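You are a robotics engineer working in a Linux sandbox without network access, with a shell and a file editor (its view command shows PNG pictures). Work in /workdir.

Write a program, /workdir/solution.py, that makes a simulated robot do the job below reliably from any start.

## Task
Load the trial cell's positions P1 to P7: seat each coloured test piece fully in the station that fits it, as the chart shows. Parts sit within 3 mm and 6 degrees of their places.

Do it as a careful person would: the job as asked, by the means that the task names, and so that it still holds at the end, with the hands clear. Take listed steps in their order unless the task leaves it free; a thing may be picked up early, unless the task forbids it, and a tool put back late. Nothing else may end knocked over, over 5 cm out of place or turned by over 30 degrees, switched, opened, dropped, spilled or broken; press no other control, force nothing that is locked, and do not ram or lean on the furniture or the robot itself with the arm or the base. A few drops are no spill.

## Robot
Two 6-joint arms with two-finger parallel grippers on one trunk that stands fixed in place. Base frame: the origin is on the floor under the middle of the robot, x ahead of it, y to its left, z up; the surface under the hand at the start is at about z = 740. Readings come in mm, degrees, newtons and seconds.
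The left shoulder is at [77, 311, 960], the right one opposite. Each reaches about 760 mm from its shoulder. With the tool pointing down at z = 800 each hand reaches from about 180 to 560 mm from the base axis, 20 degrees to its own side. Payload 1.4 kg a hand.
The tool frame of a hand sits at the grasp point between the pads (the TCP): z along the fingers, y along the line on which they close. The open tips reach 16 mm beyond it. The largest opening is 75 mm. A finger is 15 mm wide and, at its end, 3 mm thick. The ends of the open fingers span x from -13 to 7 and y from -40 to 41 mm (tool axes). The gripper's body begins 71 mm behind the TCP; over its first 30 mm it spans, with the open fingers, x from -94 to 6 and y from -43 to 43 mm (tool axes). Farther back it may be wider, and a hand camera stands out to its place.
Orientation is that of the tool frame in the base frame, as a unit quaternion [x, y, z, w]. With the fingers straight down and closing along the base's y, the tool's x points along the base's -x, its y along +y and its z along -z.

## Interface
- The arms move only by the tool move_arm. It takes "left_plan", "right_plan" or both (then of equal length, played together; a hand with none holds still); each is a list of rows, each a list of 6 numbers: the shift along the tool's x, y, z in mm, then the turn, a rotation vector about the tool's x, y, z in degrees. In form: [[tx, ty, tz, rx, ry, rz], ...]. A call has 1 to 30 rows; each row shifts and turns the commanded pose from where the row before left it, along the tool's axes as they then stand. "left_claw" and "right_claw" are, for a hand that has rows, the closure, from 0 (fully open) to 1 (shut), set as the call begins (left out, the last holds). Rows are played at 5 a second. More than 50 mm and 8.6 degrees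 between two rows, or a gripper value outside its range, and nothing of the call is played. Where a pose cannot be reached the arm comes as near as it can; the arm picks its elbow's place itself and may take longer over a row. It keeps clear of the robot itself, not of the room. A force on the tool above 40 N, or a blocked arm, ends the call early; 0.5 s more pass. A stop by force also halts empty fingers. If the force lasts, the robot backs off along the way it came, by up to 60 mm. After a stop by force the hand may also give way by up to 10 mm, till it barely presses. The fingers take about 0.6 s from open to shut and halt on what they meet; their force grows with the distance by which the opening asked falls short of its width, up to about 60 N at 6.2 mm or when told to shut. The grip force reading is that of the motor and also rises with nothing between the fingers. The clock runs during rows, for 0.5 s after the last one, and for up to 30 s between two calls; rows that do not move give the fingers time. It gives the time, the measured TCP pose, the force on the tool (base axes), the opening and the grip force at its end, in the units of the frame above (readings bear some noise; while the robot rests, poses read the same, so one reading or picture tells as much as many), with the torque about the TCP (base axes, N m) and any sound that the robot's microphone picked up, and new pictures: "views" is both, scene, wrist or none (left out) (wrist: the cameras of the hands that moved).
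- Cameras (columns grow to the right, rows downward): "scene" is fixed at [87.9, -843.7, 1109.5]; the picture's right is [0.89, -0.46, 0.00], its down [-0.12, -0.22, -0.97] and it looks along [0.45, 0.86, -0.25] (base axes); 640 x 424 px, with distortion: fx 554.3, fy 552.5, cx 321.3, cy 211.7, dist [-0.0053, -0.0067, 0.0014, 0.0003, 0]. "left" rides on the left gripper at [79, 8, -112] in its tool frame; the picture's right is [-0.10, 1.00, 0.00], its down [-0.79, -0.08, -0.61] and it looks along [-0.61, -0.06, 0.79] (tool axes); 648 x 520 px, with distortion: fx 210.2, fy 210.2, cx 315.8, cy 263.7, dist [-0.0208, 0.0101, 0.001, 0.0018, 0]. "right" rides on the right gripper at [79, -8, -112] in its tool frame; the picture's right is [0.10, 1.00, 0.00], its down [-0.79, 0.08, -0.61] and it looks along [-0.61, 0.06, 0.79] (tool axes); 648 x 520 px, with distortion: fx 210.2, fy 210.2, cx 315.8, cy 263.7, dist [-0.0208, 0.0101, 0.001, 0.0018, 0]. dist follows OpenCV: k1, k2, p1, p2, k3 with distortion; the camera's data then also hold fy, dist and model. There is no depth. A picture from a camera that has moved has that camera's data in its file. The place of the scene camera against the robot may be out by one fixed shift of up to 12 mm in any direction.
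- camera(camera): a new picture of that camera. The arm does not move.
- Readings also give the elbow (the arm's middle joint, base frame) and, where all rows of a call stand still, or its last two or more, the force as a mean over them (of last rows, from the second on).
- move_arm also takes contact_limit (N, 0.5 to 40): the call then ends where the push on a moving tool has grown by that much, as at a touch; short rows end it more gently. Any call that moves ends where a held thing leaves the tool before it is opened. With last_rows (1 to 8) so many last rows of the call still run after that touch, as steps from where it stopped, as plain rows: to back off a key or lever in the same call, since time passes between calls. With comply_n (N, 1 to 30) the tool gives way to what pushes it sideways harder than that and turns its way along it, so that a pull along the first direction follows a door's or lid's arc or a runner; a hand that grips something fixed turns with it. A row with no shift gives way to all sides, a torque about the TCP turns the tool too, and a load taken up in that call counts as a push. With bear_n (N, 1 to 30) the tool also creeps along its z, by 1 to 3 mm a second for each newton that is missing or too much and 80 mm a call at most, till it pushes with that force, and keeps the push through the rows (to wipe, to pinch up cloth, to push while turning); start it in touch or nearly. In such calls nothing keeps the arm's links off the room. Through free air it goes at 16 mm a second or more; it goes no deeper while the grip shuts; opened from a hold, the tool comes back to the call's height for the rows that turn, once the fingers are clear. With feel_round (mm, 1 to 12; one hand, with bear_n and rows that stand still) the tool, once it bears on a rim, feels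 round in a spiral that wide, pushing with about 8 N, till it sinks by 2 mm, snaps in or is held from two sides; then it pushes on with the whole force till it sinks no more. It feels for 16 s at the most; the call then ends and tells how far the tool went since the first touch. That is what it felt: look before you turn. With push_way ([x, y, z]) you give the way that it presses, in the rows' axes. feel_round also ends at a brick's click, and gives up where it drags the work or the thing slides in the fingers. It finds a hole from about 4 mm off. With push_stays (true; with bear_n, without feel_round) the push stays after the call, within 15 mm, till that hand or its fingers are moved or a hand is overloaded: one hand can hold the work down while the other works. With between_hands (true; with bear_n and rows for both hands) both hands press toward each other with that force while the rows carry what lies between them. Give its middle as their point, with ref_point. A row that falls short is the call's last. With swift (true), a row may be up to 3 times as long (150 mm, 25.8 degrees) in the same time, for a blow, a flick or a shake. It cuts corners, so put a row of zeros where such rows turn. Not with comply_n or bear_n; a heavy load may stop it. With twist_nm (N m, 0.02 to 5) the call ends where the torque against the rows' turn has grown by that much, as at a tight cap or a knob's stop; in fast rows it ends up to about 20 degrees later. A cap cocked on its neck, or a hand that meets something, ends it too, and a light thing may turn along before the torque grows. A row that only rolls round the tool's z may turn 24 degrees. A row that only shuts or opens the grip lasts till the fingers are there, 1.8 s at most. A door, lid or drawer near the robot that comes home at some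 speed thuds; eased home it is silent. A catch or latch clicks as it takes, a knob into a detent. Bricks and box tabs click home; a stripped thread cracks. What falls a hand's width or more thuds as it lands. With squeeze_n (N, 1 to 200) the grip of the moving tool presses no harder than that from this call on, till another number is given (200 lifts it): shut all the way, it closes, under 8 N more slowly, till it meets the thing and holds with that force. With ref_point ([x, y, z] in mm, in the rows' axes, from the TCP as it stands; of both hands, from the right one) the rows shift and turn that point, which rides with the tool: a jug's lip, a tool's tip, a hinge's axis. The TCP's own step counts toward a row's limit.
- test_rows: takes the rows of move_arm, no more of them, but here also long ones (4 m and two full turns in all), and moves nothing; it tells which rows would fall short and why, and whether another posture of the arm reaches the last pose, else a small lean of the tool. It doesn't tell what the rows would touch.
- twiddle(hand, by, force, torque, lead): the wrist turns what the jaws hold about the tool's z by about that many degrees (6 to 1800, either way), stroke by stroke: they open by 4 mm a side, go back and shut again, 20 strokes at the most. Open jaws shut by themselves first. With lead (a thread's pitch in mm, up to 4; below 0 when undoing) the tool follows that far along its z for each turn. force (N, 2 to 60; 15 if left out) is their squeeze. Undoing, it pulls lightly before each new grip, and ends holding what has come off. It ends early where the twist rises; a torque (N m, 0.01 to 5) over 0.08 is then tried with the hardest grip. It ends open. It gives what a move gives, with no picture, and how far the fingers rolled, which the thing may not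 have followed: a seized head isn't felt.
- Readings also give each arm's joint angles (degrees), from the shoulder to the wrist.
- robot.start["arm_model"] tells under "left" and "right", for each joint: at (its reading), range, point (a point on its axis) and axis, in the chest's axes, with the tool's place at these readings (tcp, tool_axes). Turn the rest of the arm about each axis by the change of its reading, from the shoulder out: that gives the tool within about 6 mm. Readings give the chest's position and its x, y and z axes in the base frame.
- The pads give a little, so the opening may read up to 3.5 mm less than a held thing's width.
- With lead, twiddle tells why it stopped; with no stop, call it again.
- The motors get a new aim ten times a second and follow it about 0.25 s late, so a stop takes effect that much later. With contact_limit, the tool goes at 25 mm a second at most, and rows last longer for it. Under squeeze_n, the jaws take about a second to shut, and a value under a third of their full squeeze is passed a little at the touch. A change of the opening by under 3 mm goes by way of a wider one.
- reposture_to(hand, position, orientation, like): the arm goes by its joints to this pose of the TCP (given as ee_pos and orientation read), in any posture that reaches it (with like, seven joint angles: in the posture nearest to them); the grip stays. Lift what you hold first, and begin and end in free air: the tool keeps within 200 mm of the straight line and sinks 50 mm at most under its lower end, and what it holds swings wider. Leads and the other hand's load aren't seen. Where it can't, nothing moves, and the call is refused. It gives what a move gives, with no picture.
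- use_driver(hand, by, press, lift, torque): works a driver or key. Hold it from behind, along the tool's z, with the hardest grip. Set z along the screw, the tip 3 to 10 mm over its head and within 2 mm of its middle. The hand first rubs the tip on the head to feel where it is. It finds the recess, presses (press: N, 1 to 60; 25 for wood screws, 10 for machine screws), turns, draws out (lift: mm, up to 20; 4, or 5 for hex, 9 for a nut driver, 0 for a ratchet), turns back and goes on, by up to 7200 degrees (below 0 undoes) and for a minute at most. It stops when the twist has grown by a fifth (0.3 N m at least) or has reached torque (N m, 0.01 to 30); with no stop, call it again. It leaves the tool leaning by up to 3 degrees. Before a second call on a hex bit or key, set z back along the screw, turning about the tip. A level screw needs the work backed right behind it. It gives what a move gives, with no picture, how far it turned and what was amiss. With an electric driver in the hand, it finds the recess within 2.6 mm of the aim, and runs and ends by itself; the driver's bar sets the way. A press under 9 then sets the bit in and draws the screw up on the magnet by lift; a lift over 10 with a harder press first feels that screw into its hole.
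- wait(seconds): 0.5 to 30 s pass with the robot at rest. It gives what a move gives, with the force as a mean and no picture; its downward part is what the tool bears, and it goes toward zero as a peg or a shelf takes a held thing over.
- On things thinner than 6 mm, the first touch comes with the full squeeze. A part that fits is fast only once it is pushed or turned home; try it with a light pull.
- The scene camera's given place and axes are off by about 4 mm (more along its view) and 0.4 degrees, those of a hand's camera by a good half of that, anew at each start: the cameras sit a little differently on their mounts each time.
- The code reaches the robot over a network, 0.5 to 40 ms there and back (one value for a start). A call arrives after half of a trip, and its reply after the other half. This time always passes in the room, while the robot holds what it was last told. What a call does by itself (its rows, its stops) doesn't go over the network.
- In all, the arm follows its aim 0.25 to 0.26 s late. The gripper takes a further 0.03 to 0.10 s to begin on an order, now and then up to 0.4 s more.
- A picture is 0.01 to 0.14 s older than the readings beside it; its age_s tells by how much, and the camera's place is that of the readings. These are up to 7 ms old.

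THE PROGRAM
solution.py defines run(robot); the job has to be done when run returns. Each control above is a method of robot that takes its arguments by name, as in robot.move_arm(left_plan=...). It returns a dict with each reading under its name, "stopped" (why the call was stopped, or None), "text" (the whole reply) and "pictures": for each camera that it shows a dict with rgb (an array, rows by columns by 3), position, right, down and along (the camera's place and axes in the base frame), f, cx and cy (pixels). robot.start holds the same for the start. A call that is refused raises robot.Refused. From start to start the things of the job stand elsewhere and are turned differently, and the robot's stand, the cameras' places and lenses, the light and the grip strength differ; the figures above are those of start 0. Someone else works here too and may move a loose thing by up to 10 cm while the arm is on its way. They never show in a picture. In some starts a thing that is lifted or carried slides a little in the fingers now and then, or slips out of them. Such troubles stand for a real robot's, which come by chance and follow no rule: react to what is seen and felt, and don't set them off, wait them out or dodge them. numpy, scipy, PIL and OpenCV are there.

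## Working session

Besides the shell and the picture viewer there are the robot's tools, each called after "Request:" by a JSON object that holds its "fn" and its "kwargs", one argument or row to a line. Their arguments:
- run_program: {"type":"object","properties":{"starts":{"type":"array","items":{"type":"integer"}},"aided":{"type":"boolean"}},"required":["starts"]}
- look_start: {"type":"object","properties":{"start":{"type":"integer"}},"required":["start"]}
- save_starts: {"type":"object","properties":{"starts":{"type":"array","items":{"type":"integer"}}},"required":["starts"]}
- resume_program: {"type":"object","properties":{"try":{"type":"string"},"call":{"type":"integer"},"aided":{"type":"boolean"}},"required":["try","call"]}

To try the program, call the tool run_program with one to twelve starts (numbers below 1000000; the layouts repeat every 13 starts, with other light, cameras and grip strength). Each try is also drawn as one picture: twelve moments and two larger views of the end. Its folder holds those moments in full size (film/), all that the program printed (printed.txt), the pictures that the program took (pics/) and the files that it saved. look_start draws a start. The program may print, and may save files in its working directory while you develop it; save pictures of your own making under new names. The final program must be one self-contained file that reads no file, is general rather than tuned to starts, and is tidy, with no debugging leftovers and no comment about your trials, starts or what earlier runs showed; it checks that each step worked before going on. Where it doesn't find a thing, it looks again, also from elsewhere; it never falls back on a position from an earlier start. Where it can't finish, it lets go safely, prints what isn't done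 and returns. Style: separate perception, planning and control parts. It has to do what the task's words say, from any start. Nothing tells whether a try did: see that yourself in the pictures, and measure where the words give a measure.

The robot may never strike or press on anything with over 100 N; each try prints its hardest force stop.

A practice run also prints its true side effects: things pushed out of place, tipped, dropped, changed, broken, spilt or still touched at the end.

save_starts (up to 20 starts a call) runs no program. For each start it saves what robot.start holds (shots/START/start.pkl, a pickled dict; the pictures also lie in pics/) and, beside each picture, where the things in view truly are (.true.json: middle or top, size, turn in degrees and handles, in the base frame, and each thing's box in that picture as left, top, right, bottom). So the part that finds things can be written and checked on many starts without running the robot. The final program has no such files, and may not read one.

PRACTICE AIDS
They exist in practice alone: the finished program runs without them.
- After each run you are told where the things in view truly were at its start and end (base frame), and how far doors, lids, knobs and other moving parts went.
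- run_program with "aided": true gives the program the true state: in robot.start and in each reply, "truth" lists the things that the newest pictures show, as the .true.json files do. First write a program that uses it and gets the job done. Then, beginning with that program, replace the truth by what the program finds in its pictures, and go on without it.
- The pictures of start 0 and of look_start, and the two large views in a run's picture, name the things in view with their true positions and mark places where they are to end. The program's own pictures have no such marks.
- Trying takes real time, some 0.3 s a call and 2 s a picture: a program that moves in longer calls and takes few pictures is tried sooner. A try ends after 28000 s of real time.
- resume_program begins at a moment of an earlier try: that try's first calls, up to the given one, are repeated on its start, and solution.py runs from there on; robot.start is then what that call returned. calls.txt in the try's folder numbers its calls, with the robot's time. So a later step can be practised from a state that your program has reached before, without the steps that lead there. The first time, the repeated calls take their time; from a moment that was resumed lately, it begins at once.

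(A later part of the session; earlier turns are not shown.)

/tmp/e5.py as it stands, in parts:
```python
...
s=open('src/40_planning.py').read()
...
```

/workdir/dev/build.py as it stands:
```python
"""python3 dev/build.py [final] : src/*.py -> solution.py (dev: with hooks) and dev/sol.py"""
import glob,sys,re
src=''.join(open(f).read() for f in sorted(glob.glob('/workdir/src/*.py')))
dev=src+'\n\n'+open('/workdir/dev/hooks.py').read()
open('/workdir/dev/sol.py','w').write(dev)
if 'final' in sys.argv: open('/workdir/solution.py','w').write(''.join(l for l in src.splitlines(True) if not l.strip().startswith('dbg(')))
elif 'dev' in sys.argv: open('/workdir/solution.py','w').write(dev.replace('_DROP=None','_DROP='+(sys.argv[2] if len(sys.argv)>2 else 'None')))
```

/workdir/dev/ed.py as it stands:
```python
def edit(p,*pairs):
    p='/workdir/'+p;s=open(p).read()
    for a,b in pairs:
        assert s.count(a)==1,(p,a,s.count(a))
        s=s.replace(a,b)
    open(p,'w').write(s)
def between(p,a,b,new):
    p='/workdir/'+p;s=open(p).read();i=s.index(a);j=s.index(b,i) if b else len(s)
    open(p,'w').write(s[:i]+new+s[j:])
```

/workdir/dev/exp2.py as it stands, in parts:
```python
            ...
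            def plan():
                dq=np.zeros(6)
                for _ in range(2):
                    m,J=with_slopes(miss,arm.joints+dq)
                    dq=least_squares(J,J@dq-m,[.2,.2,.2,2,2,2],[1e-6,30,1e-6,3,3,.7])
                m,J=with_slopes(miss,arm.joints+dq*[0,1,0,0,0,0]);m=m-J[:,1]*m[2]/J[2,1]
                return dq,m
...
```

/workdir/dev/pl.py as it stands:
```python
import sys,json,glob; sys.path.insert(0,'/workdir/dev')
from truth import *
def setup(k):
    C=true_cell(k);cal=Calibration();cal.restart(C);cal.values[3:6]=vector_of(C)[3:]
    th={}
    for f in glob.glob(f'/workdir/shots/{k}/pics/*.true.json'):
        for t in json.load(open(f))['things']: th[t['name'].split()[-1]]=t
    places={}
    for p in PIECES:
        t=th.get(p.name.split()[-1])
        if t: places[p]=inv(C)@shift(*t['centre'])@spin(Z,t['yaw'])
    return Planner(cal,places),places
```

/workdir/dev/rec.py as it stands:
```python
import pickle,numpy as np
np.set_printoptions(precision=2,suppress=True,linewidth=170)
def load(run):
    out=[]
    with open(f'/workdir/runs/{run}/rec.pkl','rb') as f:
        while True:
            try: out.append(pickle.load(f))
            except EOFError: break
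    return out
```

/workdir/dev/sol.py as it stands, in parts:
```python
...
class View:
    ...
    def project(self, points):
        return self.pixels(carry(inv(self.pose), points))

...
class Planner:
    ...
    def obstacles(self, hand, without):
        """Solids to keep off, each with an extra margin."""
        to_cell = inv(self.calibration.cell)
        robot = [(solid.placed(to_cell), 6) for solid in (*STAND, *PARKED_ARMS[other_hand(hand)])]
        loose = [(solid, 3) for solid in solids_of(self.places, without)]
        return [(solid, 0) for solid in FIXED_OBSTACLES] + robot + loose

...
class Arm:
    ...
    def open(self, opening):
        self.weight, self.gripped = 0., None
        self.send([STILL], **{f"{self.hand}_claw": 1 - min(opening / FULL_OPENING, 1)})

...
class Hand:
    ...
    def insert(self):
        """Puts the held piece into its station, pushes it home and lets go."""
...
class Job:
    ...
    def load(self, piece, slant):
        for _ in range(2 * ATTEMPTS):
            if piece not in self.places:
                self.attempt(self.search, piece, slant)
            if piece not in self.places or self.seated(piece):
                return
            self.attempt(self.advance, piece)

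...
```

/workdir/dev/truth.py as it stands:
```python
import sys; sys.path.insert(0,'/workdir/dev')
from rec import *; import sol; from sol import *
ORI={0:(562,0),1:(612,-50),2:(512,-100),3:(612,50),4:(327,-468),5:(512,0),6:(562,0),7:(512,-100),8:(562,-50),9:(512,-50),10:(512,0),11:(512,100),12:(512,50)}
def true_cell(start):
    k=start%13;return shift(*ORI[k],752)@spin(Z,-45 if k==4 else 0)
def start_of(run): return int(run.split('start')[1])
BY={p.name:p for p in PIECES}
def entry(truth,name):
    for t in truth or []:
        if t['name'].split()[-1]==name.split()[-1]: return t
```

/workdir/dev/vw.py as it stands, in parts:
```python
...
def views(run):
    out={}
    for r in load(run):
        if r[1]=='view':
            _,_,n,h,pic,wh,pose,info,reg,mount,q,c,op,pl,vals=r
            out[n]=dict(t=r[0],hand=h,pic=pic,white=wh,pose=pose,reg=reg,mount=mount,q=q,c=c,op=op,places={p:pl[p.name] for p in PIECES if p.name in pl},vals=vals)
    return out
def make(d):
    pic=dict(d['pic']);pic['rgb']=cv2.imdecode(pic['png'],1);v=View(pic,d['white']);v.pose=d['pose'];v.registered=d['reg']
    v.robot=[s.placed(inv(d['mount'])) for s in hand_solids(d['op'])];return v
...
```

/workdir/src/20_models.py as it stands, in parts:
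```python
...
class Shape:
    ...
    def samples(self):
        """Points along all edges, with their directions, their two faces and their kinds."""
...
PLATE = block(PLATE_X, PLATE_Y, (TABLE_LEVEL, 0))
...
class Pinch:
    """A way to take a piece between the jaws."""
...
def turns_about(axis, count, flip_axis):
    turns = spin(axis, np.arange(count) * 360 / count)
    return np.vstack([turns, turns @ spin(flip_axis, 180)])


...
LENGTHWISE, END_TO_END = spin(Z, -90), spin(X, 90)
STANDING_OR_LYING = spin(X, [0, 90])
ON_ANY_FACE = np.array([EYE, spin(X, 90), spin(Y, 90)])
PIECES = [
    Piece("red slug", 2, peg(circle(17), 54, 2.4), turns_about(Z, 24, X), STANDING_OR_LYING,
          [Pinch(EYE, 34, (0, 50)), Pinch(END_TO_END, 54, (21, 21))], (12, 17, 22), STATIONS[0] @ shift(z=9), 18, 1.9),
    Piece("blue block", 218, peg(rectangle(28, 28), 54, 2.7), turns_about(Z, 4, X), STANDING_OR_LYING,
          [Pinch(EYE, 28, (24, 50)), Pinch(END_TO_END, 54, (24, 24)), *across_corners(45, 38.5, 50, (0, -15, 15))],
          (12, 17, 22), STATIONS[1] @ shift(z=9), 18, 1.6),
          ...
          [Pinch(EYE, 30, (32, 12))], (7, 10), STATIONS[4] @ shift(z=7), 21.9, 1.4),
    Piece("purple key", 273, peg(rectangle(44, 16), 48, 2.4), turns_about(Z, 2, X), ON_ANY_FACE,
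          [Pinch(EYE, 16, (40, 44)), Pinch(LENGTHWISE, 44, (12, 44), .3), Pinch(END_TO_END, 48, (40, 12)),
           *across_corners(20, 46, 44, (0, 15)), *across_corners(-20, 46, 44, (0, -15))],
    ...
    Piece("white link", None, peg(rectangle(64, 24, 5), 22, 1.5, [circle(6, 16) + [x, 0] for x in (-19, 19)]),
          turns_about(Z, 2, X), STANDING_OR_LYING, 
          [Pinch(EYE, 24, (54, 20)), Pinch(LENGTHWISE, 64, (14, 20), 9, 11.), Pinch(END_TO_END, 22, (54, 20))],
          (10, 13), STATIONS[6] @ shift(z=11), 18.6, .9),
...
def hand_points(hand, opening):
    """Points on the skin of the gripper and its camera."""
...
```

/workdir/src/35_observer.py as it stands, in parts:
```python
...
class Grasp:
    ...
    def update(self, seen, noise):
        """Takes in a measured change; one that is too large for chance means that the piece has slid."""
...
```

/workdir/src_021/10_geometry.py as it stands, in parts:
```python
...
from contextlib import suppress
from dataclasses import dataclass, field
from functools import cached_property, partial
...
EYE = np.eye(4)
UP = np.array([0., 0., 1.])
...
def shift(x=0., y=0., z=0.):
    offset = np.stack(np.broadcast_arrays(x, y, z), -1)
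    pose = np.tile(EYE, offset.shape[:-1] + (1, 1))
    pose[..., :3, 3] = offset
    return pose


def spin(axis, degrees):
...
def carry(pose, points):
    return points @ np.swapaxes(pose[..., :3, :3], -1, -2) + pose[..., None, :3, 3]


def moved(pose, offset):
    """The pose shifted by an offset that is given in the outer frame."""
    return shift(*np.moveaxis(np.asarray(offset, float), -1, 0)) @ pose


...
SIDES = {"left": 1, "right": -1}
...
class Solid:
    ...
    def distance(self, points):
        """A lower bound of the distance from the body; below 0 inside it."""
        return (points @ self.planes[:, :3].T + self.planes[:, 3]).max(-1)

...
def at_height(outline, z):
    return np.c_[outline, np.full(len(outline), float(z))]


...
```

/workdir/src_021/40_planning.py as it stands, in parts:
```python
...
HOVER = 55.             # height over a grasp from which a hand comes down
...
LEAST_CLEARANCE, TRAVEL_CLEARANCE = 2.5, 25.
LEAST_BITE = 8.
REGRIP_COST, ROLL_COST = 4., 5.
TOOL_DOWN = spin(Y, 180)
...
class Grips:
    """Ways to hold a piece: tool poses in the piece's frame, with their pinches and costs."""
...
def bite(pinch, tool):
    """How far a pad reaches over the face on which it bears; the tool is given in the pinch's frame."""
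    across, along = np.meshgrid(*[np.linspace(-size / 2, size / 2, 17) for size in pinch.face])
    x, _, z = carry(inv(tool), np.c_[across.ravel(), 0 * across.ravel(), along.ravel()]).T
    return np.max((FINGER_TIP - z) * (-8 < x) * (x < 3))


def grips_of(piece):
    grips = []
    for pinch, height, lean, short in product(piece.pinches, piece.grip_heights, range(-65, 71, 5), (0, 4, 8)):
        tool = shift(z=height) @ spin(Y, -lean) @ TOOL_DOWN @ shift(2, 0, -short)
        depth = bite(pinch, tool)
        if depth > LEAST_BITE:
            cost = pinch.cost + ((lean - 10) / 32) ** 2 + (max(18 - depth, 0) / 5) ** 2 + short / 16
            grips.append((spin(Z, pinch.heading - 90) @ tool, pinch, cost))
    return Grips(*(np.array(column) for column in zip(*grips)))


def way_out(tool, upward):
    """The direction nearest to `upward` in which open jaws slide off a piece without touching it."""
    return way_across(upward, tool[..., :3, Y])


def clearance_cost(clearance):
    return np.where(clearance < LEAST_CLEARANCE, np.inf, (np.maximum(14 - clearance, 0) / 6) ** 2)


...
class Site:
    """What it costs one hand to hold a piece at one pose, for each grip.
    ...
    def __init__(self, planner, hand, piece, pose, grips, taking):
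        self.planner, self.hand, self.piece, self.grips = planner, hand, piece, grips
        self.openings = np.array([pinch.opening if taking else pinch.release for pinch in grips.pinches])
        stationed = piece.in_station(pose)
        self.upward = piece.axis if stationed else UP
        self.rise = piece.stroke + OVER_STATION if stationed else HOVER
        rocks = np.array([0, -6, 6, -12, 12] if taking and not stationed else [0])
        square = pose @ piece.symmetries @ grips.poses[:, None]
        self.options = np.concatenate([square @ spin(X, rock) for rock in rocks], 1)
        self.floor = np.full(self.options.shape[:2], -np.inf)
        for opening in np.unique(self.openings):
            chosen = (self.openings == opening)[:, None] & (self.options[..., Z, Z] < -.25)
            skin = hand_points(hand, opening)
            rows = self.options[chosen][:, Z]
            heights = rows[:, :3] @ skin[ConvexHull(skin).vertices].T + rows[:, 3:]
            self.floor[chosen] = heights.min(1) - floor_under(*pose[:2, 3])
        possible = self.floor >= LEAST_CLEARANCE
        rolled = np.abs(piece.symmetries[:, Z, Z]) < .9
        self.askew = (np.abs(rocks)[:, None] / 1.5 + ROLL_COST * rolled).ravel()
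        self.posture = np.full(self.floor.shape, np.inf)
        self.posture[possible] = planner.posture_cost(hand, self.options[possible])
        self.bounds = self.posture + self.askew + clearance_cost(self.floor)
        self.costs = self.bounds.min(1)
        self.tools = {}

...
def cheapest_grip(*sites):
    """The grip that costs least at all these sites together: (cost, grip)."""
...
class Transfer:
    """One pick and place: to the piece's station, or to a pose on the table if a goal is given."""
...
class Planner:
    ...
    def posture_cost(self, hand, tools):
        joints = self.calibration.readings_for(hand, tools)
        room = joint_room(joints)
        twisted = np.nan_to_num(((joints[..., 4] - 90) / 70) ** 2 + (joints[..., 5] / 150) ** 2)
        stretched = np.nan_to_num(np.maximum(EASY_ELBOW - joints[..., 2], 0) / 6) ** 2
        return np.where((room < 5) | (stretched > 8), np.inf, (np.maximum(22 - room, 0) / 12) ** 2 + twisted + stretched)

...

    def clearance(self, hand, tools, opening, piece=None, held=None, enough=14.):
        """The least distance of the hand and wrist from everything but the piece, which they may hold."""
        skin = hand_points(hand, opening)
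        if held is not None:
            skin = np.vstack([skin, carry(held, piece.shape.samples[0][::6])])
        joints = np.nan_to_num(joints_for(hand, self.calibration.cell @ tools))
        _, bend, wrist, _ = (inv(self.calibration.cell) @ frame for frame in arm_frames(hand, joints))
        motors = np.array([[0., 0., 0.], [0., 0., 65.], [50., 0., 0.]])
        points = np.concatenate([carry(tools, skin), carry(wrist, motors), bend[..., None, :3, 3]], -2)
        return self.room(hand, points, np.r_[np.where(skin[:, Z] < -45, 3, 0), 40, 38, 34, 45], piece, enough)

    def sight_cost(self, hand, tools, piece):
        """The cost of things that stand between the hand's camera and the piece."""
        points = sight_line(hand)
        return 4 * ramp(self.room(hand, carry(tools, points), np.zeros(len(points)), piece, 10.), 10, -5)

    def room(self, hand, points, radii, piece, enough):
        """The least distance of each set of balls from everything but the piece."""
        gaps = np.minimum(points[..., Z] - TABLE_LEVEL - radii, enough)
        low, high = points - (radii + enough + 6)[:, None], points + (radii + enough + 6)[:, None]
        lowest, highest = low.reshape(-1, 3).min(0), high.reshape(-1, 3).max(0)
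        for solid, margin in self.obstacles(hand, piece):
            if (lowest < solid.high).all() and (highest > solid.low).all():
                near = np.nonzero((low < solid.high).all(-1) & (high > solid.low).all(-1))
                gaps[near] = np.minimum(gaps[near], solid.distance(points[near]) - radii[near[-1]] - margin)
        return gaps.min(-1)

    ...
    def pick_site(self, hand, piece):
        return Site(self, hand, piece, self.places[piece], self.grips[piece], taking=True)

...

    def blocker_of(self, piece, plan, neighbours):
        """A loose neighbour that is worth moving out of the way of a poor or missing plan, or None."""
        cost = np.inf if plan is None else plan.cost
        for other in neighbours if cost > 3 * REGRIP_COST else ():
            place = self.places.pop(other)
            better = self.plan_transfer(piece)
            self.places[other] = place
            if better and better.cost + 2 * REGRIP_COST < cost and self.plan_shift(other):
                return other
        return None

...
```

```bash
cd /workdir; export OPENBLAS_NUM_THREADS=1; python3 - <<'E'
import sys; sys.path.insert(0,'dev')
from ed import *
edit('src/10_geometry.py',('from dataclasses import dataclass, field','from dataclasses import dataclass, field, replace'))
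edit('src/20_models.py',("STANDING_OR_LYING, \n          [Pinch(EYE, 24","ON_ANY_FACE,\n          [Pinch(EYE, 24"))
edit('src/20_models.py',("turns_about(Z, 2, X), ON_ANY_FACE,\n          [Pinch(EYE, 24","turns_about(Z, 2, X), STANDING_OR_LYING,\n          [Pinch(EYE, 24"))
p='src/40_planning.py'
between(p,'def grips_of(piece):','def way_out(','''def bite_cost(depth):
    return (max(18 - depth, 0) / 5) ** 2 + 2 * max(9 - depth, 0)


def grips_of(piece):
    """The grips that leave the lower part of a piece free for its station."""
    grips, pinches = [], [pinch for pinch in piece.pinches if pinch.turn is not END_TO_END]
    for pinch, height, lean, short in product(pinches, piece.grip_heights, range(-65, 71, 5), (0, 4, 8, 11)):
        tool = shift(z=height) @ spin(Y, -lean) @ TOOL_DOWN @ shift(2, 0, -short)
        depth = bite(pinch, tool)
        if depth > LEAST_BITE:
            grips.append((pinch.turn @ tool, pinch, pinch.cost + ((lean - 10) / 32) ** 2 + bite_cost(depth) + short / 16))
    return Grips(*(np.array(column) for column in zip(*grips)))


def makeshift_grips(pinch):
    """Grips from all sides and all along a face, down to the very fingertips."""
    grips = []
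    for lean, part in product(range(-90, 90, 10), (0, -.2, .2, -.36, .36)):
        x, z = part * np.array(pinch.face) * (np.arange(2) == np.argmax(pinch.face))
        tool = shift(x, 0, z) @ spin(Y, -lean) @ TOOL_DOWN @ shift(2)
        grips += [(pinch.turn @ tool @ shift(z=depth - bite(pinch, tool)), pinch,
                   pinch.cost + bite_cost(depth) + (part / .25) ** 2) for depth in (LEAST_BITE, 9, 13, 18)]
    return Grips(*(np.array(column) for column in zip(*grips)))


''')
edit(p,('LEAST_BITE = 8.\n','LEAST_BITE, TIGHT_ROOM = 6., 9.\n'),
('''    def blocker_of(self''','''    def ways_out(self, hand, piece, tool, opening):
        """The best direction in which to bring a piece out of a tight place with this grip, and its cost."""
        ways = carry(tool @ spin(Y, np.arange(-90, 91, 15)), -UP[None])[:, 0] - tool[:3, 3]
        ways = ways[ways[:, Z] > .1]
        steps = np.array([[5, 0], [12, 0], [22, 0], [36, 0], [HOVER, 0], [HOVER, 30], [HOVER, 60]])
        offsets = steps[:, :1, None] * ways + steps[:, 1:, None] * UP
        tools, skin = moved(tool, offsets), carry(self.places[piece], piece.shape.samples[0][::3])
        free = self.room(hand, skin + offsets[..., None, :], np.zeros(len(skin)), piece, 5., margins=False)
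        costs = clearance_cost(self.clearance(hand, tools, opening, piece)) + self.posture_cost(hand, tools)
        costs = (costs + np.where(free < -1.5, np.inf, (5 - free) / 2)).max(0) + 2 * (1 - ways[:, Z])
        return ways[costs.argmin()], costs.min()

    def tight_grips(self, hand, piece):
        """All tool poses in which barely open jaws get round a piece: (cost, pinch, tool)."""
        for pinch in (replace(pinch, room=TIGHT_ROOM) for pinch in piece.pinches):
            grips = makeshift_grips(pinch)
            site = Site(self, hand, piece, self.places[piece], grips, taking=True)
            costs = site.bounds + grips.costs[:, None]
            tools, costs = site.options[np.isfinite(costs)], costs[np.isfinite(costs)]
            for every in (7, 1):
                rooms = [self.clearance(hand, tools[k:k + 300], pinch.opening, piece, every=every)
                         for k in range(0, len(tools), 300)]
                rooms = np.concatenate([[], *rooms])
                tools, costs, rooms = (values[rooms >= LEAST_CLEARANCE] for values in (tools, costs, rooms))
            yield from ((cost, pinch, tool) for cost, tool in zip(costs + clearance_cost(rooms), tools))

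    def plan_rescue(self, piece):
        """A pick and place that gets a piece out of a tight place with any grip at all, or None."""
        choices = [(*choice, hand) for hand in self.hands for choice in self.tight_grips(hand, piece)]
        plans = []
        for cost, pinch, tool, hand in sorted(choices, key=lambda choice: choice[0])[:400]:
            upward, further = self.ways_out(hand, piece, tool, pinch.opening)
            if np.isfinite(further):
                plans.append(Transfer(hand, pinch, tool, upward, None, cost + further + self.sight_cost(hand, tool, piece)))
            if len(plans) > 40:
                break
        return min(plans, key=lambda plan: plan.cost, default=None)

    def blocker_of(self'''),
('def clearance(self, hand, tools, opening, piece=None, held=None, enough=14.):','def clearance(self, hand, tools, opening, piece=None, held=None, enough=14., every=1):'),
('        skin = hand_points(hand, opening)\n        if held','        skin = hand_points(hand, opening)[::every]\n        if held'),
('def room(self, hand, points, radii, piece, enough):','def room(self, hand, points, radii, piece, enough, margins=True):'),
('- radii[near[-1]] - margin)','- radii[near[-1]] - margin * margins)'),
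)
E
python3 dev/build.py
cat > dev/a29.py <<'E'
"""rescue planning on synthetic rests: a29.py first last"""
import sys,time,pickle; sys.path.insert(0,'/workdir/dev')
from pl import *
np.set_printoptions(precision=1,suppress=True,linewidth=200)
R=pickle.load(open('/workdir/dev/rests1.pkl','rb'));PL={}
for n in range(int(sys.argv[1]),int(sys.argv[2])):
    k,P=R[n];p=PIECES[k]
    if PLATE.distance(at_height(P[None,:2,3],0))[0]>40: continue
    lay=(n//10+n)%13
    if lay not in PL: PL[lay]=setup(lay)
    pl,places=PL[lay];places.clear();places.update({q:q.seat for q in PIECES[:k]});places[p]=P
    t=time.time();c0=min(cheapest_grip(pl.pick_site(h,p))[0] for h in SIDES);t0=time.time()-t
    t=time.time();plan=pl.plan_rescue(p);t=time.time()-t
    print(n,'L',lay,p.name.split()[1],P[:3,3].round(),P[2,:3],f'regular {c0:.0f} ({t0:.0f}s) rescue',plan and f'{plan.hand} c{plan.cost:.0f} w{plan.pinch.width:.0f} lean{np.degrees(np.arccos(-plan.tool[2,2])):.0f} up{plan.upward[2]:.1f}',f'{t:.0f}s',flush=True)
E
(python3 dev/a29.py 0 50 > v/a.txt &  python3 dev/a29.py 50 100 > v/b.txt; wait; cat v/a.txt v/b.txt)
```

```text
0 L 0 block [ 57. 132.  14.] [-0. -1. -0.] regular inf (0s) rescue None 1s
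1 L 1 plug [69.  2. 15.] [ 0.6 -0.8  0. ] regular inf (0s) rescue None 0s
2 L 2 key [134. -23.   8.] [-0.  1.  0.] regular inf (0s) rescue None 1s
3 L 3 slug [  3. 159.  42.] [-0.7 -0.7 -0. ] regular 4 (1s) rescue left c1 w54 lean32 up1.0 3s
4 L 4 bush [ 51. 127.  17.] [-0.8  0.6  0. ] regular inf (0s) rescue None 1s
5 L 5 shaft [  0. -54.  34.] [ 0.   1.  -0.2] regular 9 (1s) rescue left c15 w30 lean51 up1.0 9s
6 L 6 link [ 65. -73.  11.] [-0. -0. -1.] regular 29 (1s) rescue right c34 w64 lean51 up0.9 0s
7 L 7 block [37. 66. 14.] [-0.  1. -0.] regular inf (0s) rescue right c6 w54 lean50 up1.0 2s
8 L 8 plug [ 39. -12.  13.] [-0.9 -0.5  0. ] regular inf (0s) rescue right c29 w26 lean37 up0.9 1s
9 L 9 key [  -9. -100.   24.] [ 0.  0. -1.] regular 3 (4s) rescue right c6 w44 lean0 up0.7 4s
10 L 11 block [-29. 128.  14.] [-1.  0.  0.] regular inf (0s) rescue left c2 w54 lean10 up1.0 2s
11 L 12 plug [53. 57. 13.] [ 0. -1. -0.] regular inf (0s) rescue None 0s
12 L 0 key [ -33. -101.   22.] [-1.  0. -0.] regular 3 (0s) rescue left c0 w16 lean50 up1.0 2s
13 L 1 slug [-44. 128.  17.] [-0.6 -0.8  0. ] regular 14 (0s) rescue right c1 w54 lean46 up1.0 4s
14 L 2 bush [-39.  40.  22.] [-0. -0.  1.] regular 0 (1s) rescue right c1 w34 lean10 up0.8 7s
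15 L 3 shaft [ 57. -44.  15.] [0.  0.7 0.7] regular inf (0s) rescue None 0s
16 L 4 link [  -7. -165.   39.] [ 0.  1. -0.] regular 11 (0s) rescue right c8 w22 lean10 up0.8 2s
17 L 5 block [-37. 209.  14.] [-1.  0.  0.] regular 6 (0s) rescue left c1 w54 lean30 up1.0 2s
18 L 6 plug [-110.  -40.    1.] [-0.  1.  0.] regular 14 (0s) rescue right c1 w56 lean10 up1.0 3s
19 L 7 key [ -13. -260.   -4.] [ 0. -1. -0.] regular inf (0s) rescue right c9 w44 lean30 up1.0 1s
20 L 9 block [-87. -47.   9.] [ 1.  -0.1  0.2] regular 6 (1s) rescue left c2 w28 lean54 up1.0 3s
22 L 11 key [  -8. -119.   24.] [ 0. -0. -1.] regular 1 (2s) rescue left c2 w16 lean40 up1.0 3s
23 L 12 slug [  0. 107.  17.] [-1.  -0.2 -0. ] regular inf (1s) rescue left c4 w54 lean16 up1.0 4s
24 L 0 bush [-4.  2. 17.] [-0.9  0.5  0. ] regular inf (0s) rescue right c6 w44 lean37 up1.0 6s
25 L 1 shaft [  37. -116.   15.] [ 0.  -0.7 -0.7] regular inf (0s) rescue right c28 w30 lean51 up0.9 0s
26 L 2 link [ 95. -56.  12.] [ 0.  1. -0.] regular inf (0s) rescue None 0s
27 L 3 block [-24. 124.  14.] [ 1. -0. -0.] regular 7 (0s) rescue left c5 w28 lean50 up0.9 2s
28 L 4 plug [-108.  -17.    1.] [ 0. -1. -0.] regular inf (0s) rescue right c6 w56 lean0 up1.0 2s
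29 L 5 key [122. -50.   8.] [ 0. -1. -0.] regular inf (0s) rescue None 1s
30 L 7 block [193.  62.   2.] [-1. -0.  0.] regular inf (0s) rescue None 0s
32 L 9 key [  23. -125.   24.] [0. 0. 1.] regular 2 (2s) rescue right c4 w44 lean20 up1.0 4s
33 L 10 slug [-54. 157.  17.] [-0.3  1.  -0. ] regular 9 (1s) rescue left c0 w54 lean3 up1.0 4s
34 L 11 bush [-43. -26.  17.] [-0.2  1.   0. ] regular 7 (0s) rescue left c1 w44 lean22 up0.9 9s
35 L 12 shaft [-40. -39.  15.] [-0.   0.7 -0.7] regular inf (2s) rescue left c18 w30 lean40 up1.0 1s
36 L 0 link [ -41. -193.   11.] [ 0.  0. -1.] regular 12 (1s) rescue left c6 w24 lean50 up0.9 2s
37 L 1 block [-95. 109.   2.] [-1. -0.  0.] regular 7 (0s) rescue left c3 w54 lean40 up0.8 1s
38 L 2 plug [160.  38.  13.] [-0.9 -0.5  0. ] regular inf (0s) rescue None 0s
39 L 3 key [ 38. -64.  24.] [-0. -0. -1.] regular 12 (2s) rescue right c17 w46 lean50 up1.0 2s
40 L 5 block [55. 55. 14.] [ 1.  0. -0.] regular inf (0s) rescue right c15 w28 lean40 up1.0 2s
42 L 7 key [ 117. -194.    8.] [0. 1. 0.] regular inf (0s) rescue None 1s
43 L 8 slug [ 13. 221.  17.] [ 0.9  0.3 -0. ] regular 8 (0s) rescue left c3 w54 lean29 up1.0 3s
44 L 9 bush [-94. 152.   5.] [ 0.8 -0.7  0. ] regular 11 (1s) rescue left c1 w44 lean21 up0.9 5s
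45 L 10 shaft [ 46. -22.  15.] [ 0.  -0.7 -0.7] regular 11 (1s) rescue right c21 w30 lean50 up0.9 3s
46 L 11 link [  55. -152.   12.] [-0. -1. -0.] regular 22 (0s) rescue right c18 w64 lean50 up1.0 2s
47 L 12 block [-52. 158.  14.] [ 1. -0. -0.] regular 6 (0s) rescue left c1 w28 lean50 up1.0 1s
49 L 1 key [ 101. -174.   24.] [-0. -0.  1.] regular inf (1s) rescue right c7 w16 lean50 up1.0 1s
50 L 3 block [-47.  73.  14.] [ 0.  1. -0.] regular 15 (0s) rescue left c1 w54 lean30 up1.0 2s
51 L 4 plug [-6. 18. 28.] [ 0.  0. -1.] regular 3 (6s) rescue right c3 w26 lean40 up0.8 4s
52 L 5 key [ -46. -148.   24.] [ 0.  0. -1.] regular 1 (2s) rescue right c0 w16 lean30 up1.0 7s
53 L 6 slug [-49. 201.  17.] [-0.9 -0.4  0. ] regular 7 (0s) rescue left c1 w54 lean41 up1.0 3s
54 L 7 bush [-43.  -8.  17.] [ 1.   0.3 -0. ] regular 10 (0s) rescue right c1 w44 lean11 up1.0 12s
55 L 8 shaft [ 8. 15. 15.] [0. 1. 0.] regular inf (1s) rescue None 0s
56 L 9 link [-40. -30.  12.] [-0. -1.  0.] regular 19 (0s) rescue right c15 w64 lean20 up0.8 2s
57 L 10 block [-17. 258.   2.] [ 0. -1.  0.] regular inf (0s) rescue left c2 w54 lean20 up1.0 1s
59 L 12 key [  52. -151.    8.] [ 0. -1. -0.] regular inf (0s) rescue None 1s
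60 L 1 block [46. 51. 27.] [-0.  0.  1.] regular 6 (1s) rescue right c8 w28 lean60 up1.0 1s
61 L 2 plug [33.  3. 28.] [ 0.  0. -1.] regular 4 (6s) rescue right c4 w26 lean20 up1.0 3s
62 L 3 key [154. -38.   8.] [ 0. -1.  0.] regular inf (0s) rescue None 1s
63 L 4 slug [-35. 126.  17.] [ 0.8 -0.6  0. ] regular 10 (0s) rescue right c1 w54 lean26 up0.9 5s
64 L 5 bush [-23. 122.  17.] [ 0.6 -0.8 -0. ] regular 14 (1s) rescue right c12 w34 lean40 up0.9 3s
65 L 6 shaft [ -17. -108.   15.] [0.  0.7 0.7] regular 10 (1s) rescue right c17 w30 lean21 up1.0 3s
66 L 7 link [ -16. -103.   11.] [-0.  0. -1.] regular inf (3s) rescue left c11 w24 lean50 up0.8 2s
67 L 8 block [-16.   1.  14.] [ 1. -0. -0.] regular 5 (0s) rescue left c3 w28 lean50 up1.0 2s
68 L 9 plug [40. -6. 28.] [0. 0. 1.] regular 3 (5s) rescue right c3 w26 lean50 up0.9 3s
69 L 10 key [ 56. -36.  24.] [-0.  0.  1.] regular 13 (10s) rescue right c12 w44 lean60 up0.9 3s
70 L 12 block [ 59. 150.  14.] [0. 1. 0.] regular inf (0s) rescue left c11 w28 lean20 up1.0 1s
71 L 0 plug [79. 89. 15.] [-0.5  0.9 -0. ] regular inf (0s) rescue None 0s
72 L 1 key [ 48. -84.  22.] [1. 0. 0.] regular 19 (0s) rescue right c6 w48 lean40 up0.9 2s
73 L 2 slug [ 25. 246.   5.] [ 0.3 -1.  -0. ] regular inf (0s) rescue left c1 w54 lean17 up1.0 4s
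74 L 3 bush [-50.  64.  17.] [ 0.9  0.5 -0. ] regular 7 (0s) rescue left c0 w44 lean23 up1.0 3s
75 L 4 shaft [  25. -113.   20.] [ 0.4 -0.7 -0.7] regular 22 (2s) rescue right c14 w30 lean8 up1.0 3s
76 L 5 link [ -53. -114.   12.] [0. 1. 0.] regular 19 (0s) rescue right c3 w22 lean50 up1.0 2s
77 L 6 block [-93.  13.   2.] [ 0. -1. -0.] regular inf (0s) rescue right c2 w54 lean20 up0.9 2s
78 L 7 plug [45. 22. 13.] [ 0.9 -0.5  0. ] regular inf (0s) rescue None 0s
79 L 8 key [  58. -184.    8.] [0. 1. 0.] regular inf (0s) rescue right c13 w44 lean40 up1.0 2s
80 L 10 block [126.  47.  14.] [-0.  1.  0.] regular inf (0s) rescue None 0s
81 L 11 plug [50. 14. 13.] [-0.  1.  0.] regular inf (0s) rescue left c23 w56 lean20 up0.6 1s
82 L 12 key [  19. -115.    8.] [-0.  1.  0.] regular inf (0s) rescue None 3s
83 L 0 slug [ 11. 166.  42.] [-0.8  0.6 -0. ] regular 3 (2s) rescue right c1 w54 lean60 up1.0 6s
84 L 1 bush [-38. 141.  17.] [-0.1  1.   0. ] regular 16 (0s) rescue right c2 w44 lean43 up0.7 4s
85 L 2 shaft [  52. -126.   15.] [ 0.  -0.7  0.7] regular 9 (0s) rescue right c15 w30 lean30 up1.0 2s
86 L 3 link [-109.  -61.   -1.] [ 0. -0. -1.] regular 2 (0s) rescue left c3 w24 lean50 up1.0 2s
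87 L 4 block [49. 99. 14.] [0. 1. 0.] regular 10 (0s) rescue right c6 w28 lean40 up0.9 2s
88 L 5 plug [41. 83. 13.] [0.9 0.5 0. ] regular inf (0s) rescue None 0s
89 L 6 key [-54. -60.   8.] [-0.  1. -0.] regular inf (0s) rescue right c9 w48 lean50 up1.0 2s
90 L 8 block [41. 77. 27.] [-0. -0. -1.] regular 1 (0s) rescue left c5 w28 lean50 up1.0 2s
91 L 9 plug [ 39. -19.  13.] [ 0.9 -0.5 -0. ] regular 18 (0s) rescue right c21 w30 lean40 up1.0 2s
92 L 10 key [-56. -92.   8.] [ 0.  1. -0.] regular inf (0s) rescue right c9 w44 lean50 up1.0 3s
93 L 11 slug [ 61. 196.  17.] [-1.   0.3  0. ] regular inf (1s) rescue left c3 w54 lean42 up0.7 2s
94 L 12 bush [ 46. 117.  17.] [-0.9 -0.5  0. ] regular inf (0s) rescue None 1s
95 L 0 shaft [33. 12. 15.] [-0.  1. -0.] regular inf (0s) rescue right c28 w30 lean51 up0.9 0s
96 L 1 link [  81. -146.   12.] [-0.  1.  0.] regular inf (0s) rescue right c27 w64 lean50 up0.8 1s
97 L 2 block [ 44. 138.  14.] [0. 1. 0.] regular inf (0s) rescue right c7 w28 lean40 up1.0 2s
98 L 3 plug [ 23. 125.  13.] [ 0.9 -0.5 -0. ] regular inf (0s) rescue left c21 w56 lean40 up1.0 1s
99 L 4 key [ -29. -137.    8.] [ 0.  1. -0.] regular inf (0s) rescue right c23 w48 lean20 up0.6 1s
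```

```bash
cd /workdir; export OPENBLAS_NUM_THREADS=1; cat > dev/a30.py <<'E'
"""what limits failing rescues"""
import sys,time,pickle; sys.path.insert(0,'/workdir/dev')
from pl import *
np.set_printoptions(precision=1,suppress=True,linewidth=200)
R=pickle.load(open('/workdir/dev/rests1.pkl','rb'));PL={}
for n in map(int,sys.argv[1:]):
    k,P=R[n];p=PIECES[k];lay=(n//10+n)%13
    if lay not in PL: PL[lay]=setup(lay)
    pl,places=PL[lay];places.clear();places.update({q:q.seat for q in PIECES[:k]});places[p]=P
    best=[]
    for hand in SIDES:
        for pinch in p.pinches:
            pinch=replace(pinch,room=7);g=makeshift_grips(pinch);s=Site(pl,hand,p,P,g,True);ok=np.isfinite(s.bounds);T=s.options[ok]
            if not len(T): continue
            r=np.concatenate([pl.clearance(hand,T[i:i+300],pinch.opening,p) for i in range(0,len(T),300)]);j=r.argmax()
            skin=hand_points(hand,pinch.opening);w=carry(T[j],skin);d=np.min([so.distance(w)-m for so,m in pl.obstacles(hand,p)],0)-np.where(skin[:,2]<-45,3,0)
            best.append((r[j],f'{hand} w{pinch.width:.0f} r{r[j]:.1f} z{T[j][:3,2]} limit tool{skin[d.argmin()]} at {w[d.argmin()]} d{d.min():.1f}'))
    # closed tip touching the piece
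    rng=np.random.default_rng(0);N=20000;pts=carry(P,p.shape.samples[0]);out=[]
    for hand in SIDES:
        tgt=pts[rng.integers(len(pts),size=N)];tgt[:,2]=np.minimum(tgt[:,2],pts[:,2].max()-7)
        T=shift(*tgt.T)@spin(Z,rng.uniform(-180,180,N))@spin(Y,-rng.uniform(-50,65,N))@spin(X,rng.uniform(-30,30,N))@TOOL_DOWN@shift(z=-16)
        T=T[np.isfinite(pl.posture_cost(hand,T))]
        r=np.concatenate([pl.clearance(hand,T[i:i+300],0,p) for i in range(0,len(T),300)]);out.append(int((r>3).sum()))
    print(n,'L',lay,p.name.split()[1],P[:3,3].round(),max(best)[1] if best else None,'| tips',out,flush=True)
E
(python3 dev/a30.py 0 1 2 4 11 15 26 29 30 38 > v/a.txt &  python3 dev/a30.py 42 55 59 62 71 78 80 82 88 94 > v/b.txt; wait; cat v/a.txt v/b.txt)
```

```text
0 L 0 block [ 57. 132.  14.] left w28 r1.3 z[ 0.2 -0.1 -1. ] limit tool[-51.1 -43.  -60. ] at [ 72.8 217.4  91.6] d1.3 | tips [265, 23]
1 L 1 plug [69.  2. 15.] right w56 r-3.0 z[ 0.7  0.1 -0.7] limit tool[  6.   55.2 -55.1] at [15.  51.6 70.9] d-3.0 | tips [0, 93]
2 L 2 key [134. -23.   8.] right w44 r-8.2 z[ 0.3  0.7 -0.6] limit tool[  6.   -8.6 -60. ] at [106.6 -96.9  55. ] d-8.2 | tips [0, 0]Traceback (most recent call last):
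  File "/workdir/dev/a30.py", line 24, in <module>
    r=np.concatenate([pl.clearance(hand,T[i:i+300],0,p) for i in range(0,len(T),300)]);out.append(int((r>3).sum()))
ValueError: need at least one array to concatenate
Traceback (most recent call last):
  File "/workdir/dev/a30.py", line 24, in <module>
    r=np.concatenate([pl.clearance(hand,T[i:i+300],0,p) for i in range(0,len(T),300)]);out.append(int((r>3).sum()))
ValueError: need at least one array to concatenate
```

```bash
cd /workdir; export OPENBLAS_NUM_THREADS=1; sed -i 's/r=np.concatenate(\[pl.clearance(hand,T\[i:i+300\],0,p) for i in range(0,len(T),300)\])/r=np.concatenate([[]]+[pl.clearance(hand,T[i:i+300],0,p) for i in range(0,len(T),300)])/' dev/a30.py
(python3 dev/a30.py 4 11 15 26 29 30 38 > v/a.txt &  python3 dev/a30.py 42 55 59 62 71 78 80 82 88 94 > v/b.txt; wait; cat v/a.txt v/b.txt)
```

```text
4 L 4 bush [ 51. 127.  17.] right w34 r1.5 z[ 0.6 -0.2 -0.8] limit tool[-79.2  20.5 -48. ] at [ 90.6 131.6 113.1] d1.5 | tips [0, 446]
11 L 12 plug [53. 57. 13.] left w56 r-1.0 z[ 0.4 -0.  -0.9] limit tool[  6.  -31.5 -47.2] at [10.6 35.7 71.7] d-1.0 | tips [43, 33]
15 L 3 shaft [ 57. -44.  15.] left w30 r-3.3 z[ 0.6 -0.5 -0.6] limit tool[-46.8  42.2 -63. ] at [ 64.7  -8.9 102.1] d-3.3 | tips [39, 93]
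26 L 2 link [ 95. -56.  12.] right w22 r-7.8 z[ 0.5  0.6 -0.6] limit tool[-45.  -14.5 -30. ] at [ 94.1 -81.5  79.5] d-7.8 | tips [0, 13]
29 L 5 key [122. -50.   8.] right w48 r-7.3 z[ 0.5  0.2 -0.9] limit tool[-31.7  51.2 -63. ] at [ 82.6 -13.   97.1] d-7.3 | tips [0, 1]
30 L 7 block [193.  62.   2.] right w28 r-11.2 z[ 0.5  0.7 -0.5] limit tool[  -8.3   43.  -101. ] at [100.5  -1.2  76.3] d-11.2 | tips [0, 0]
38 L 2 plug [160.  38.  13.] right w26 r-10.4 z[ 0.6  0.3 -0.8] limit tool[-79.7  43.  -60. ] at [105.1 104.  100.8] d-10.4 | tips [0, 0]
42 L 7 key [ 117. -194.    8.] right w44 r-2.0 z[ 0.5  0.6 -0.6] limit tool[ 6.  25.5 -7.7] at [  79.1 -214.6   18.5] d-2.0 | tips [0, 8]
55 L 8 shaft [ 8. 15. 15.] right w30 r-0.6 z[ 0.5  0.2 -0.9] limit tool[-10.   18.5  10. ] at [10.9 34.5 22.3] d-0.6 | tips [627, 1295]
59 L 12 key [  52. -151.    8.] right w48 r0.9 z[ 0.6 -0.3 -0.8] limit tool[  6.  -27.5  -7.7] at [  23.7 -166.2   24.8] d0.9 | tips [53, 334]
62 L 3 key [154. -38.   8.] None | tips [0, 0]
71 L 0 plug [79. 89. 15.] left w26 r-0.8 z[ 0.7 -0.3 -0.6] limit tool[-25.   23.5  -8. ] at [ 72.2 121.6  52.2] d-0.8 | tips [21, 0]
78 L 7 plug [45. 22. 13.] right w26 r0.0 z[ 0.2  0.6 -0.8] limit tool[  6.   39.2 -47.2] at [  6.2 -32.3  44.2] d0.0 | tips [8, 195]
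80 L 10 block [126.  47.  14.] left w54 r-5.9 z[ 0.3 -0.6 -0.8] limit tool[-35.   41.9 -20. ] at [158.3  76.8  67.4] d-5.9 | tips [6, 3]
82 L 12 key [  19. -115.    8.] right w48 r7.7 z[-0.  0. -1.] limit tool[-5.  30.8 16. ] at [ 46.  -96.1   7.7] d7.7 | tips [192, 481]
88 L 5 plug [41. 83. 13.] left w26 r2.4 z[ 0.3 -0.6 -0.8] limit tool[-50.  -16.5 -34. ] at [-3.9 75.9 73.3] d2.4 | tips [111, 25]
94 L 12 bush [ 46. 117.  17.] left w44 r1.0 z[ 0.3  0.6 -0.7] limit tool[-35.  -36.9 -20. ] at [75.8 97.6 75.2] d1.0 | tips [686, 129]
```

```bash
cd /workdir; export OPENBLAS_NUM_THREADS=1; grep -n "held q" runs/021_start10/log.txt | tail -12; grep -n "^ *[0-9.]* v[0-9]" runs/021_start10/log.txt | tail -22 | cut -c1-60; awk '$1>955 && $1<1030' runs/021_start6/log.txt | grep -v STATION| cut -c1-140 | head -30
```

```text
234: 620.1   held q0.78 chg [-0.4 -0.1  0.5 -0.1 -0.1 -0.2]  [  0.2 -54.7  89.8] T[513.0, -56.0, 842.0] y110.0 t15
236: 629.4   held q0.91 chg [-0.2 -0.1  0.5 -0.   0.1  0.1]  [ -0.7 -57.3  88.3] T[511.0, -58.0, 840.0] y110.0 t44
238: 634.9   held q0.92 chg [-0.1 -0.1  0.3 -0.1  0.1 -0. ]  [  3.1 -59.3  64.8] T[515.0, -60.0, 817.0] y110.0 t44
241: 636.9   held q0.90 chg [-0.2 -0.1  0.4 -0.  -0.   0. ]  [  2.1 -55.6  63.9] T[514.0, -56.0, 816.0] y110.0 t44
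244: 640.9   held q0.89 chg [-0.1 -0.   0.2 -0.   0.   0. ]  [  2.8 -57.2  65.8] T[515.0, -58.0, 818.0] y110.0 t44
251: 651.1   held q0.89 chg [-0.9 -0.1  1.  -0.1 -0.3 -0.1]  [ -0.5 -54.3  34.4] T[511.0, -55.0, 787.0] y110.0 t45
266: 681.2   held q0.91 chg [ 0.1 -0.1 -0.2  0.1 -1.4 -0.1]  [-108.2  362.2   66.8] T[405.0, 362.0, 819.0] y-93.0 t0
305: 845.4   held q0.77 chg [-0.4 -0.1 -1.8 -0.  -0.4 -0.1]  [ -56.4 -383.5   50.6] T[456.0, -384.0, 804.0] y71.0 t1
322: 883.2   held q0.74 chg [-0.6 -0.1  0.7  0.1 -0.5 -0. ]  [  10.8 -323.3   52.7] T[523.0, -324.0, 805.0] y-165.0 t1
324: 889.3   held q0.83 chg [-0.3 -0.   0.4 -0.1 -0.4 -0.1]  [  -0.3 -167.    91.9] T[512.0, -167.0, 844.0] y-130.0 t1
326: 894.5   held q0.81 chg [-0.2  0.   0.3 -0.1 -0.4 -0.1]  [   3.7 -164.4   66.3] T[516.0, -164.0, 818.0] y-130.0 t1
333: 904.8   held q0.82 chg [-0.2  0.   0.3 -0.  -0.5 -0. ]  [  -0.5 -165.1   39.1] T[512.0, -165.0, 791.0] y-130.0 t1
282: 776.5 v89 l q0.89 n1825 [-0.7 -0.3  0.5 -0.1  0.1  0. ]
284: 784.5 v90 l q0.89 n1804 [ 0.2 -0.3  0.3 -0.   0.1  0. ]
286: 792.6 v91 l q0.87 n1833 [-1.  -0.3  0.5 -0.1 -0.1  0.1]
288: 800.6 v92 l q0.88 n1827 [-0.5 -0.4  0.2 -0.1 -0.1  0. ]
290: 808.6 v93 l q0.89 n1831 [-0.7 -0.3  0.3 -0.1 -0.   0.1]
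292: 816.8 v94 l q0.88 n1821 [-0.  -0.4  0.3 -0.1  0.  -0. ]
295: 833.5 v95 r q0.95 n44 [-0.3 -0.8  0.   0.2 -0.1  0. ] U
297: 835.6 v96 r q0.00 n0 [0. 0. 0. 0. 0. 0.] UNREG
300: 841.5 v97 r q0.00 n0 [0. 0. 0. 0. 0. 0.] UNREG
304: 845.4 v98 r q1.00 n18 [-0.1 -1.1  0.2  0.3 -0.   0. ] U
308: 866.0 v99 r q0.86 n1609 [ 0.5 -0.2  0.1  0.  -0.1 -0.1]
312: 873.0 v100 r q0.81 n1277 [-0.6  0.4 -0.3  0.   0.   0.1
314: 875.2 v101 r q0.78 n1030 [-1.  -0.   0.  -0.  -0.1  0.2
317: 879.3 v102 r q0.74 n776 [-0.9  0.4 -0.6 -0.  -0.   0. ]
321: 883.2 v103 r q0.81 n1284 [-0.7  0.1  0.1  0.1 -0.   0. 
323: 889.3 v104 r q0.88 n962 [-0.4  0.2  0.6 -0.   0.1  0.1]
325: 894.5 v105 r q0.89 n839 [-0.3  0.4  0.6  0.   0.1  0. ]
332: 904.8 v106 r q0.84 n635 [-0.1  0.9  0.7  0.1  0.1 -0. ]
335: 910.6 v107 r q0.90 n1007 [ 0.1  1.   1.   0.1  0.1 -0. 
337: 922.3 v108 l q0.88 n1778 [-0.   0.   0.4 -0.1  0.   0. 
341: 934.1 v109 r q0.87 n1645 [ 0.9 -0.3  0.3  0.1 -0.  -0.1
343: 939.3 v110 r q0.76 n1768 [ 1.  -0.2  1.2 -0.1  0.1 -0. 
 956.0 NOTE inject drop purple key [ 23.2 -75.3 114.8]
 959.4 MISHAP the right hand has lost its piece
 969.0 v108 r q0.84 n1858 [ 1.   1.1  0.8 -0.  -0.1  0. ] 
 969.0   truth purple key T[612.0, -155.0, 774.0] y-94.0 t136
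 969.0   truth purple key T[612.0, -155.0, 774.0] y-94.0 t136
 969.0 PLAN purple key right lean 50 w44 c3.1 [  45.4 -149.7   45.1] -> None
 976.2 v109 r q0.80 n1681 [-0.1  0.4 -0.1  0.  -0.  -0. ] 
 976.2   track purple key 0.15 [  47.  -144.5   24.     0.    -0.   130.7] T[612.0, -155.0, 774.0] y-94.0 t136
 976.2 MISHAP the purple key is not where it was
 985.9 v110 r q0.83 n1709 [ 1.   0.6  0.5 -0.1  0.  -0.1] 
 985.9   truth purple key T[612.0, -155.0, 774.0] y-94.0 t136
 985.9   truth purple key T[612.0, -155.0, 774.0] y-94.0 t136
 991.3 v111 r q0.81 n1882 [-0.2  0.3  0.5  0.  -0.1  0.1] 
 991.3   truth purple key T[612.0, -155.0, 774.0] y-94.0 t136
 998.4 v112 r q0.83 n1518 [ 1.3 -0.  -0.1 -0.1  0.1  0. ] 
 998.4   truth purple key T[612.0, -155.0, 774.0] y-94.0 t136
1004.0 v113 r q0.84 n2138 [ 0.2  1.1  1.1  0.  -0.1  0.1] 
1004.0   truth purple key T[612.0, -155.0, 774.0] y-94.0 t136
1008.8 v114 r q0.84 n1948 [ 0.8 -0.5  1.6 -0.1 -0.1 -0. ] 
1008.8   truth purple key T[612.0, -155.0, 774.0] y-94.0 t136
1020.5 v115 l q0.82 n2192 [ 0.4 -0.9 -0.5 -0.   0.   0. ] 
1020.5   truth purple key T[612.0, -155.0, 774.0] y-94.0 t136
1026.7 v116 l q0.81 n1473 [-0.8 -1.3 -0.2  0.1 -0.1 -0. ] 
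1026.7   truth purple key T[612.0, -155.0, 774.0] y-94.0 t136
1026.7 MISHAP the purple key is nowhere to be seen
1026.7 PLAN white link right lean 25 w24 c3.7 [  16.  -278.9   14.6] -> None
```

```bash
cd /workdir; export OPENBLAS_NUM_THREADS=1; cat > dev/a31.py <<'E'
import sys; sys.path.insert(0,'/workdir/dev')
from vw import *
ims=[]
for run,ns in (('021_start10',(107,109,110,99)),('021_start6',(110,111)),('020_start37',(60,62))):
    V=views(run)
    for n in ns:
        n=min(n,max(V));v=make(V[n]);uv=v.project(np.array([[0,-165,20.]]))[0].astype(int);uv=np.clip(uv,110,[538,410])
        im=v.image.clip(0,255).astype(np.uint8)[uv[1]-110:uv[1]+110,uv[0]-110:uv[0]+110]
        ims.append(cv2.resize(im,None,fx=1.5,fy=1.5,interpolation=cv2.INTER_CUBIC))
cv2.imwrite('/workdir/v/g.png',np.vstack([np.hstack(ims[:4]),np.hstack(ims[4:])])[...,::-1])
E
python3 dev/a31.py
```

```text
(no output)
```

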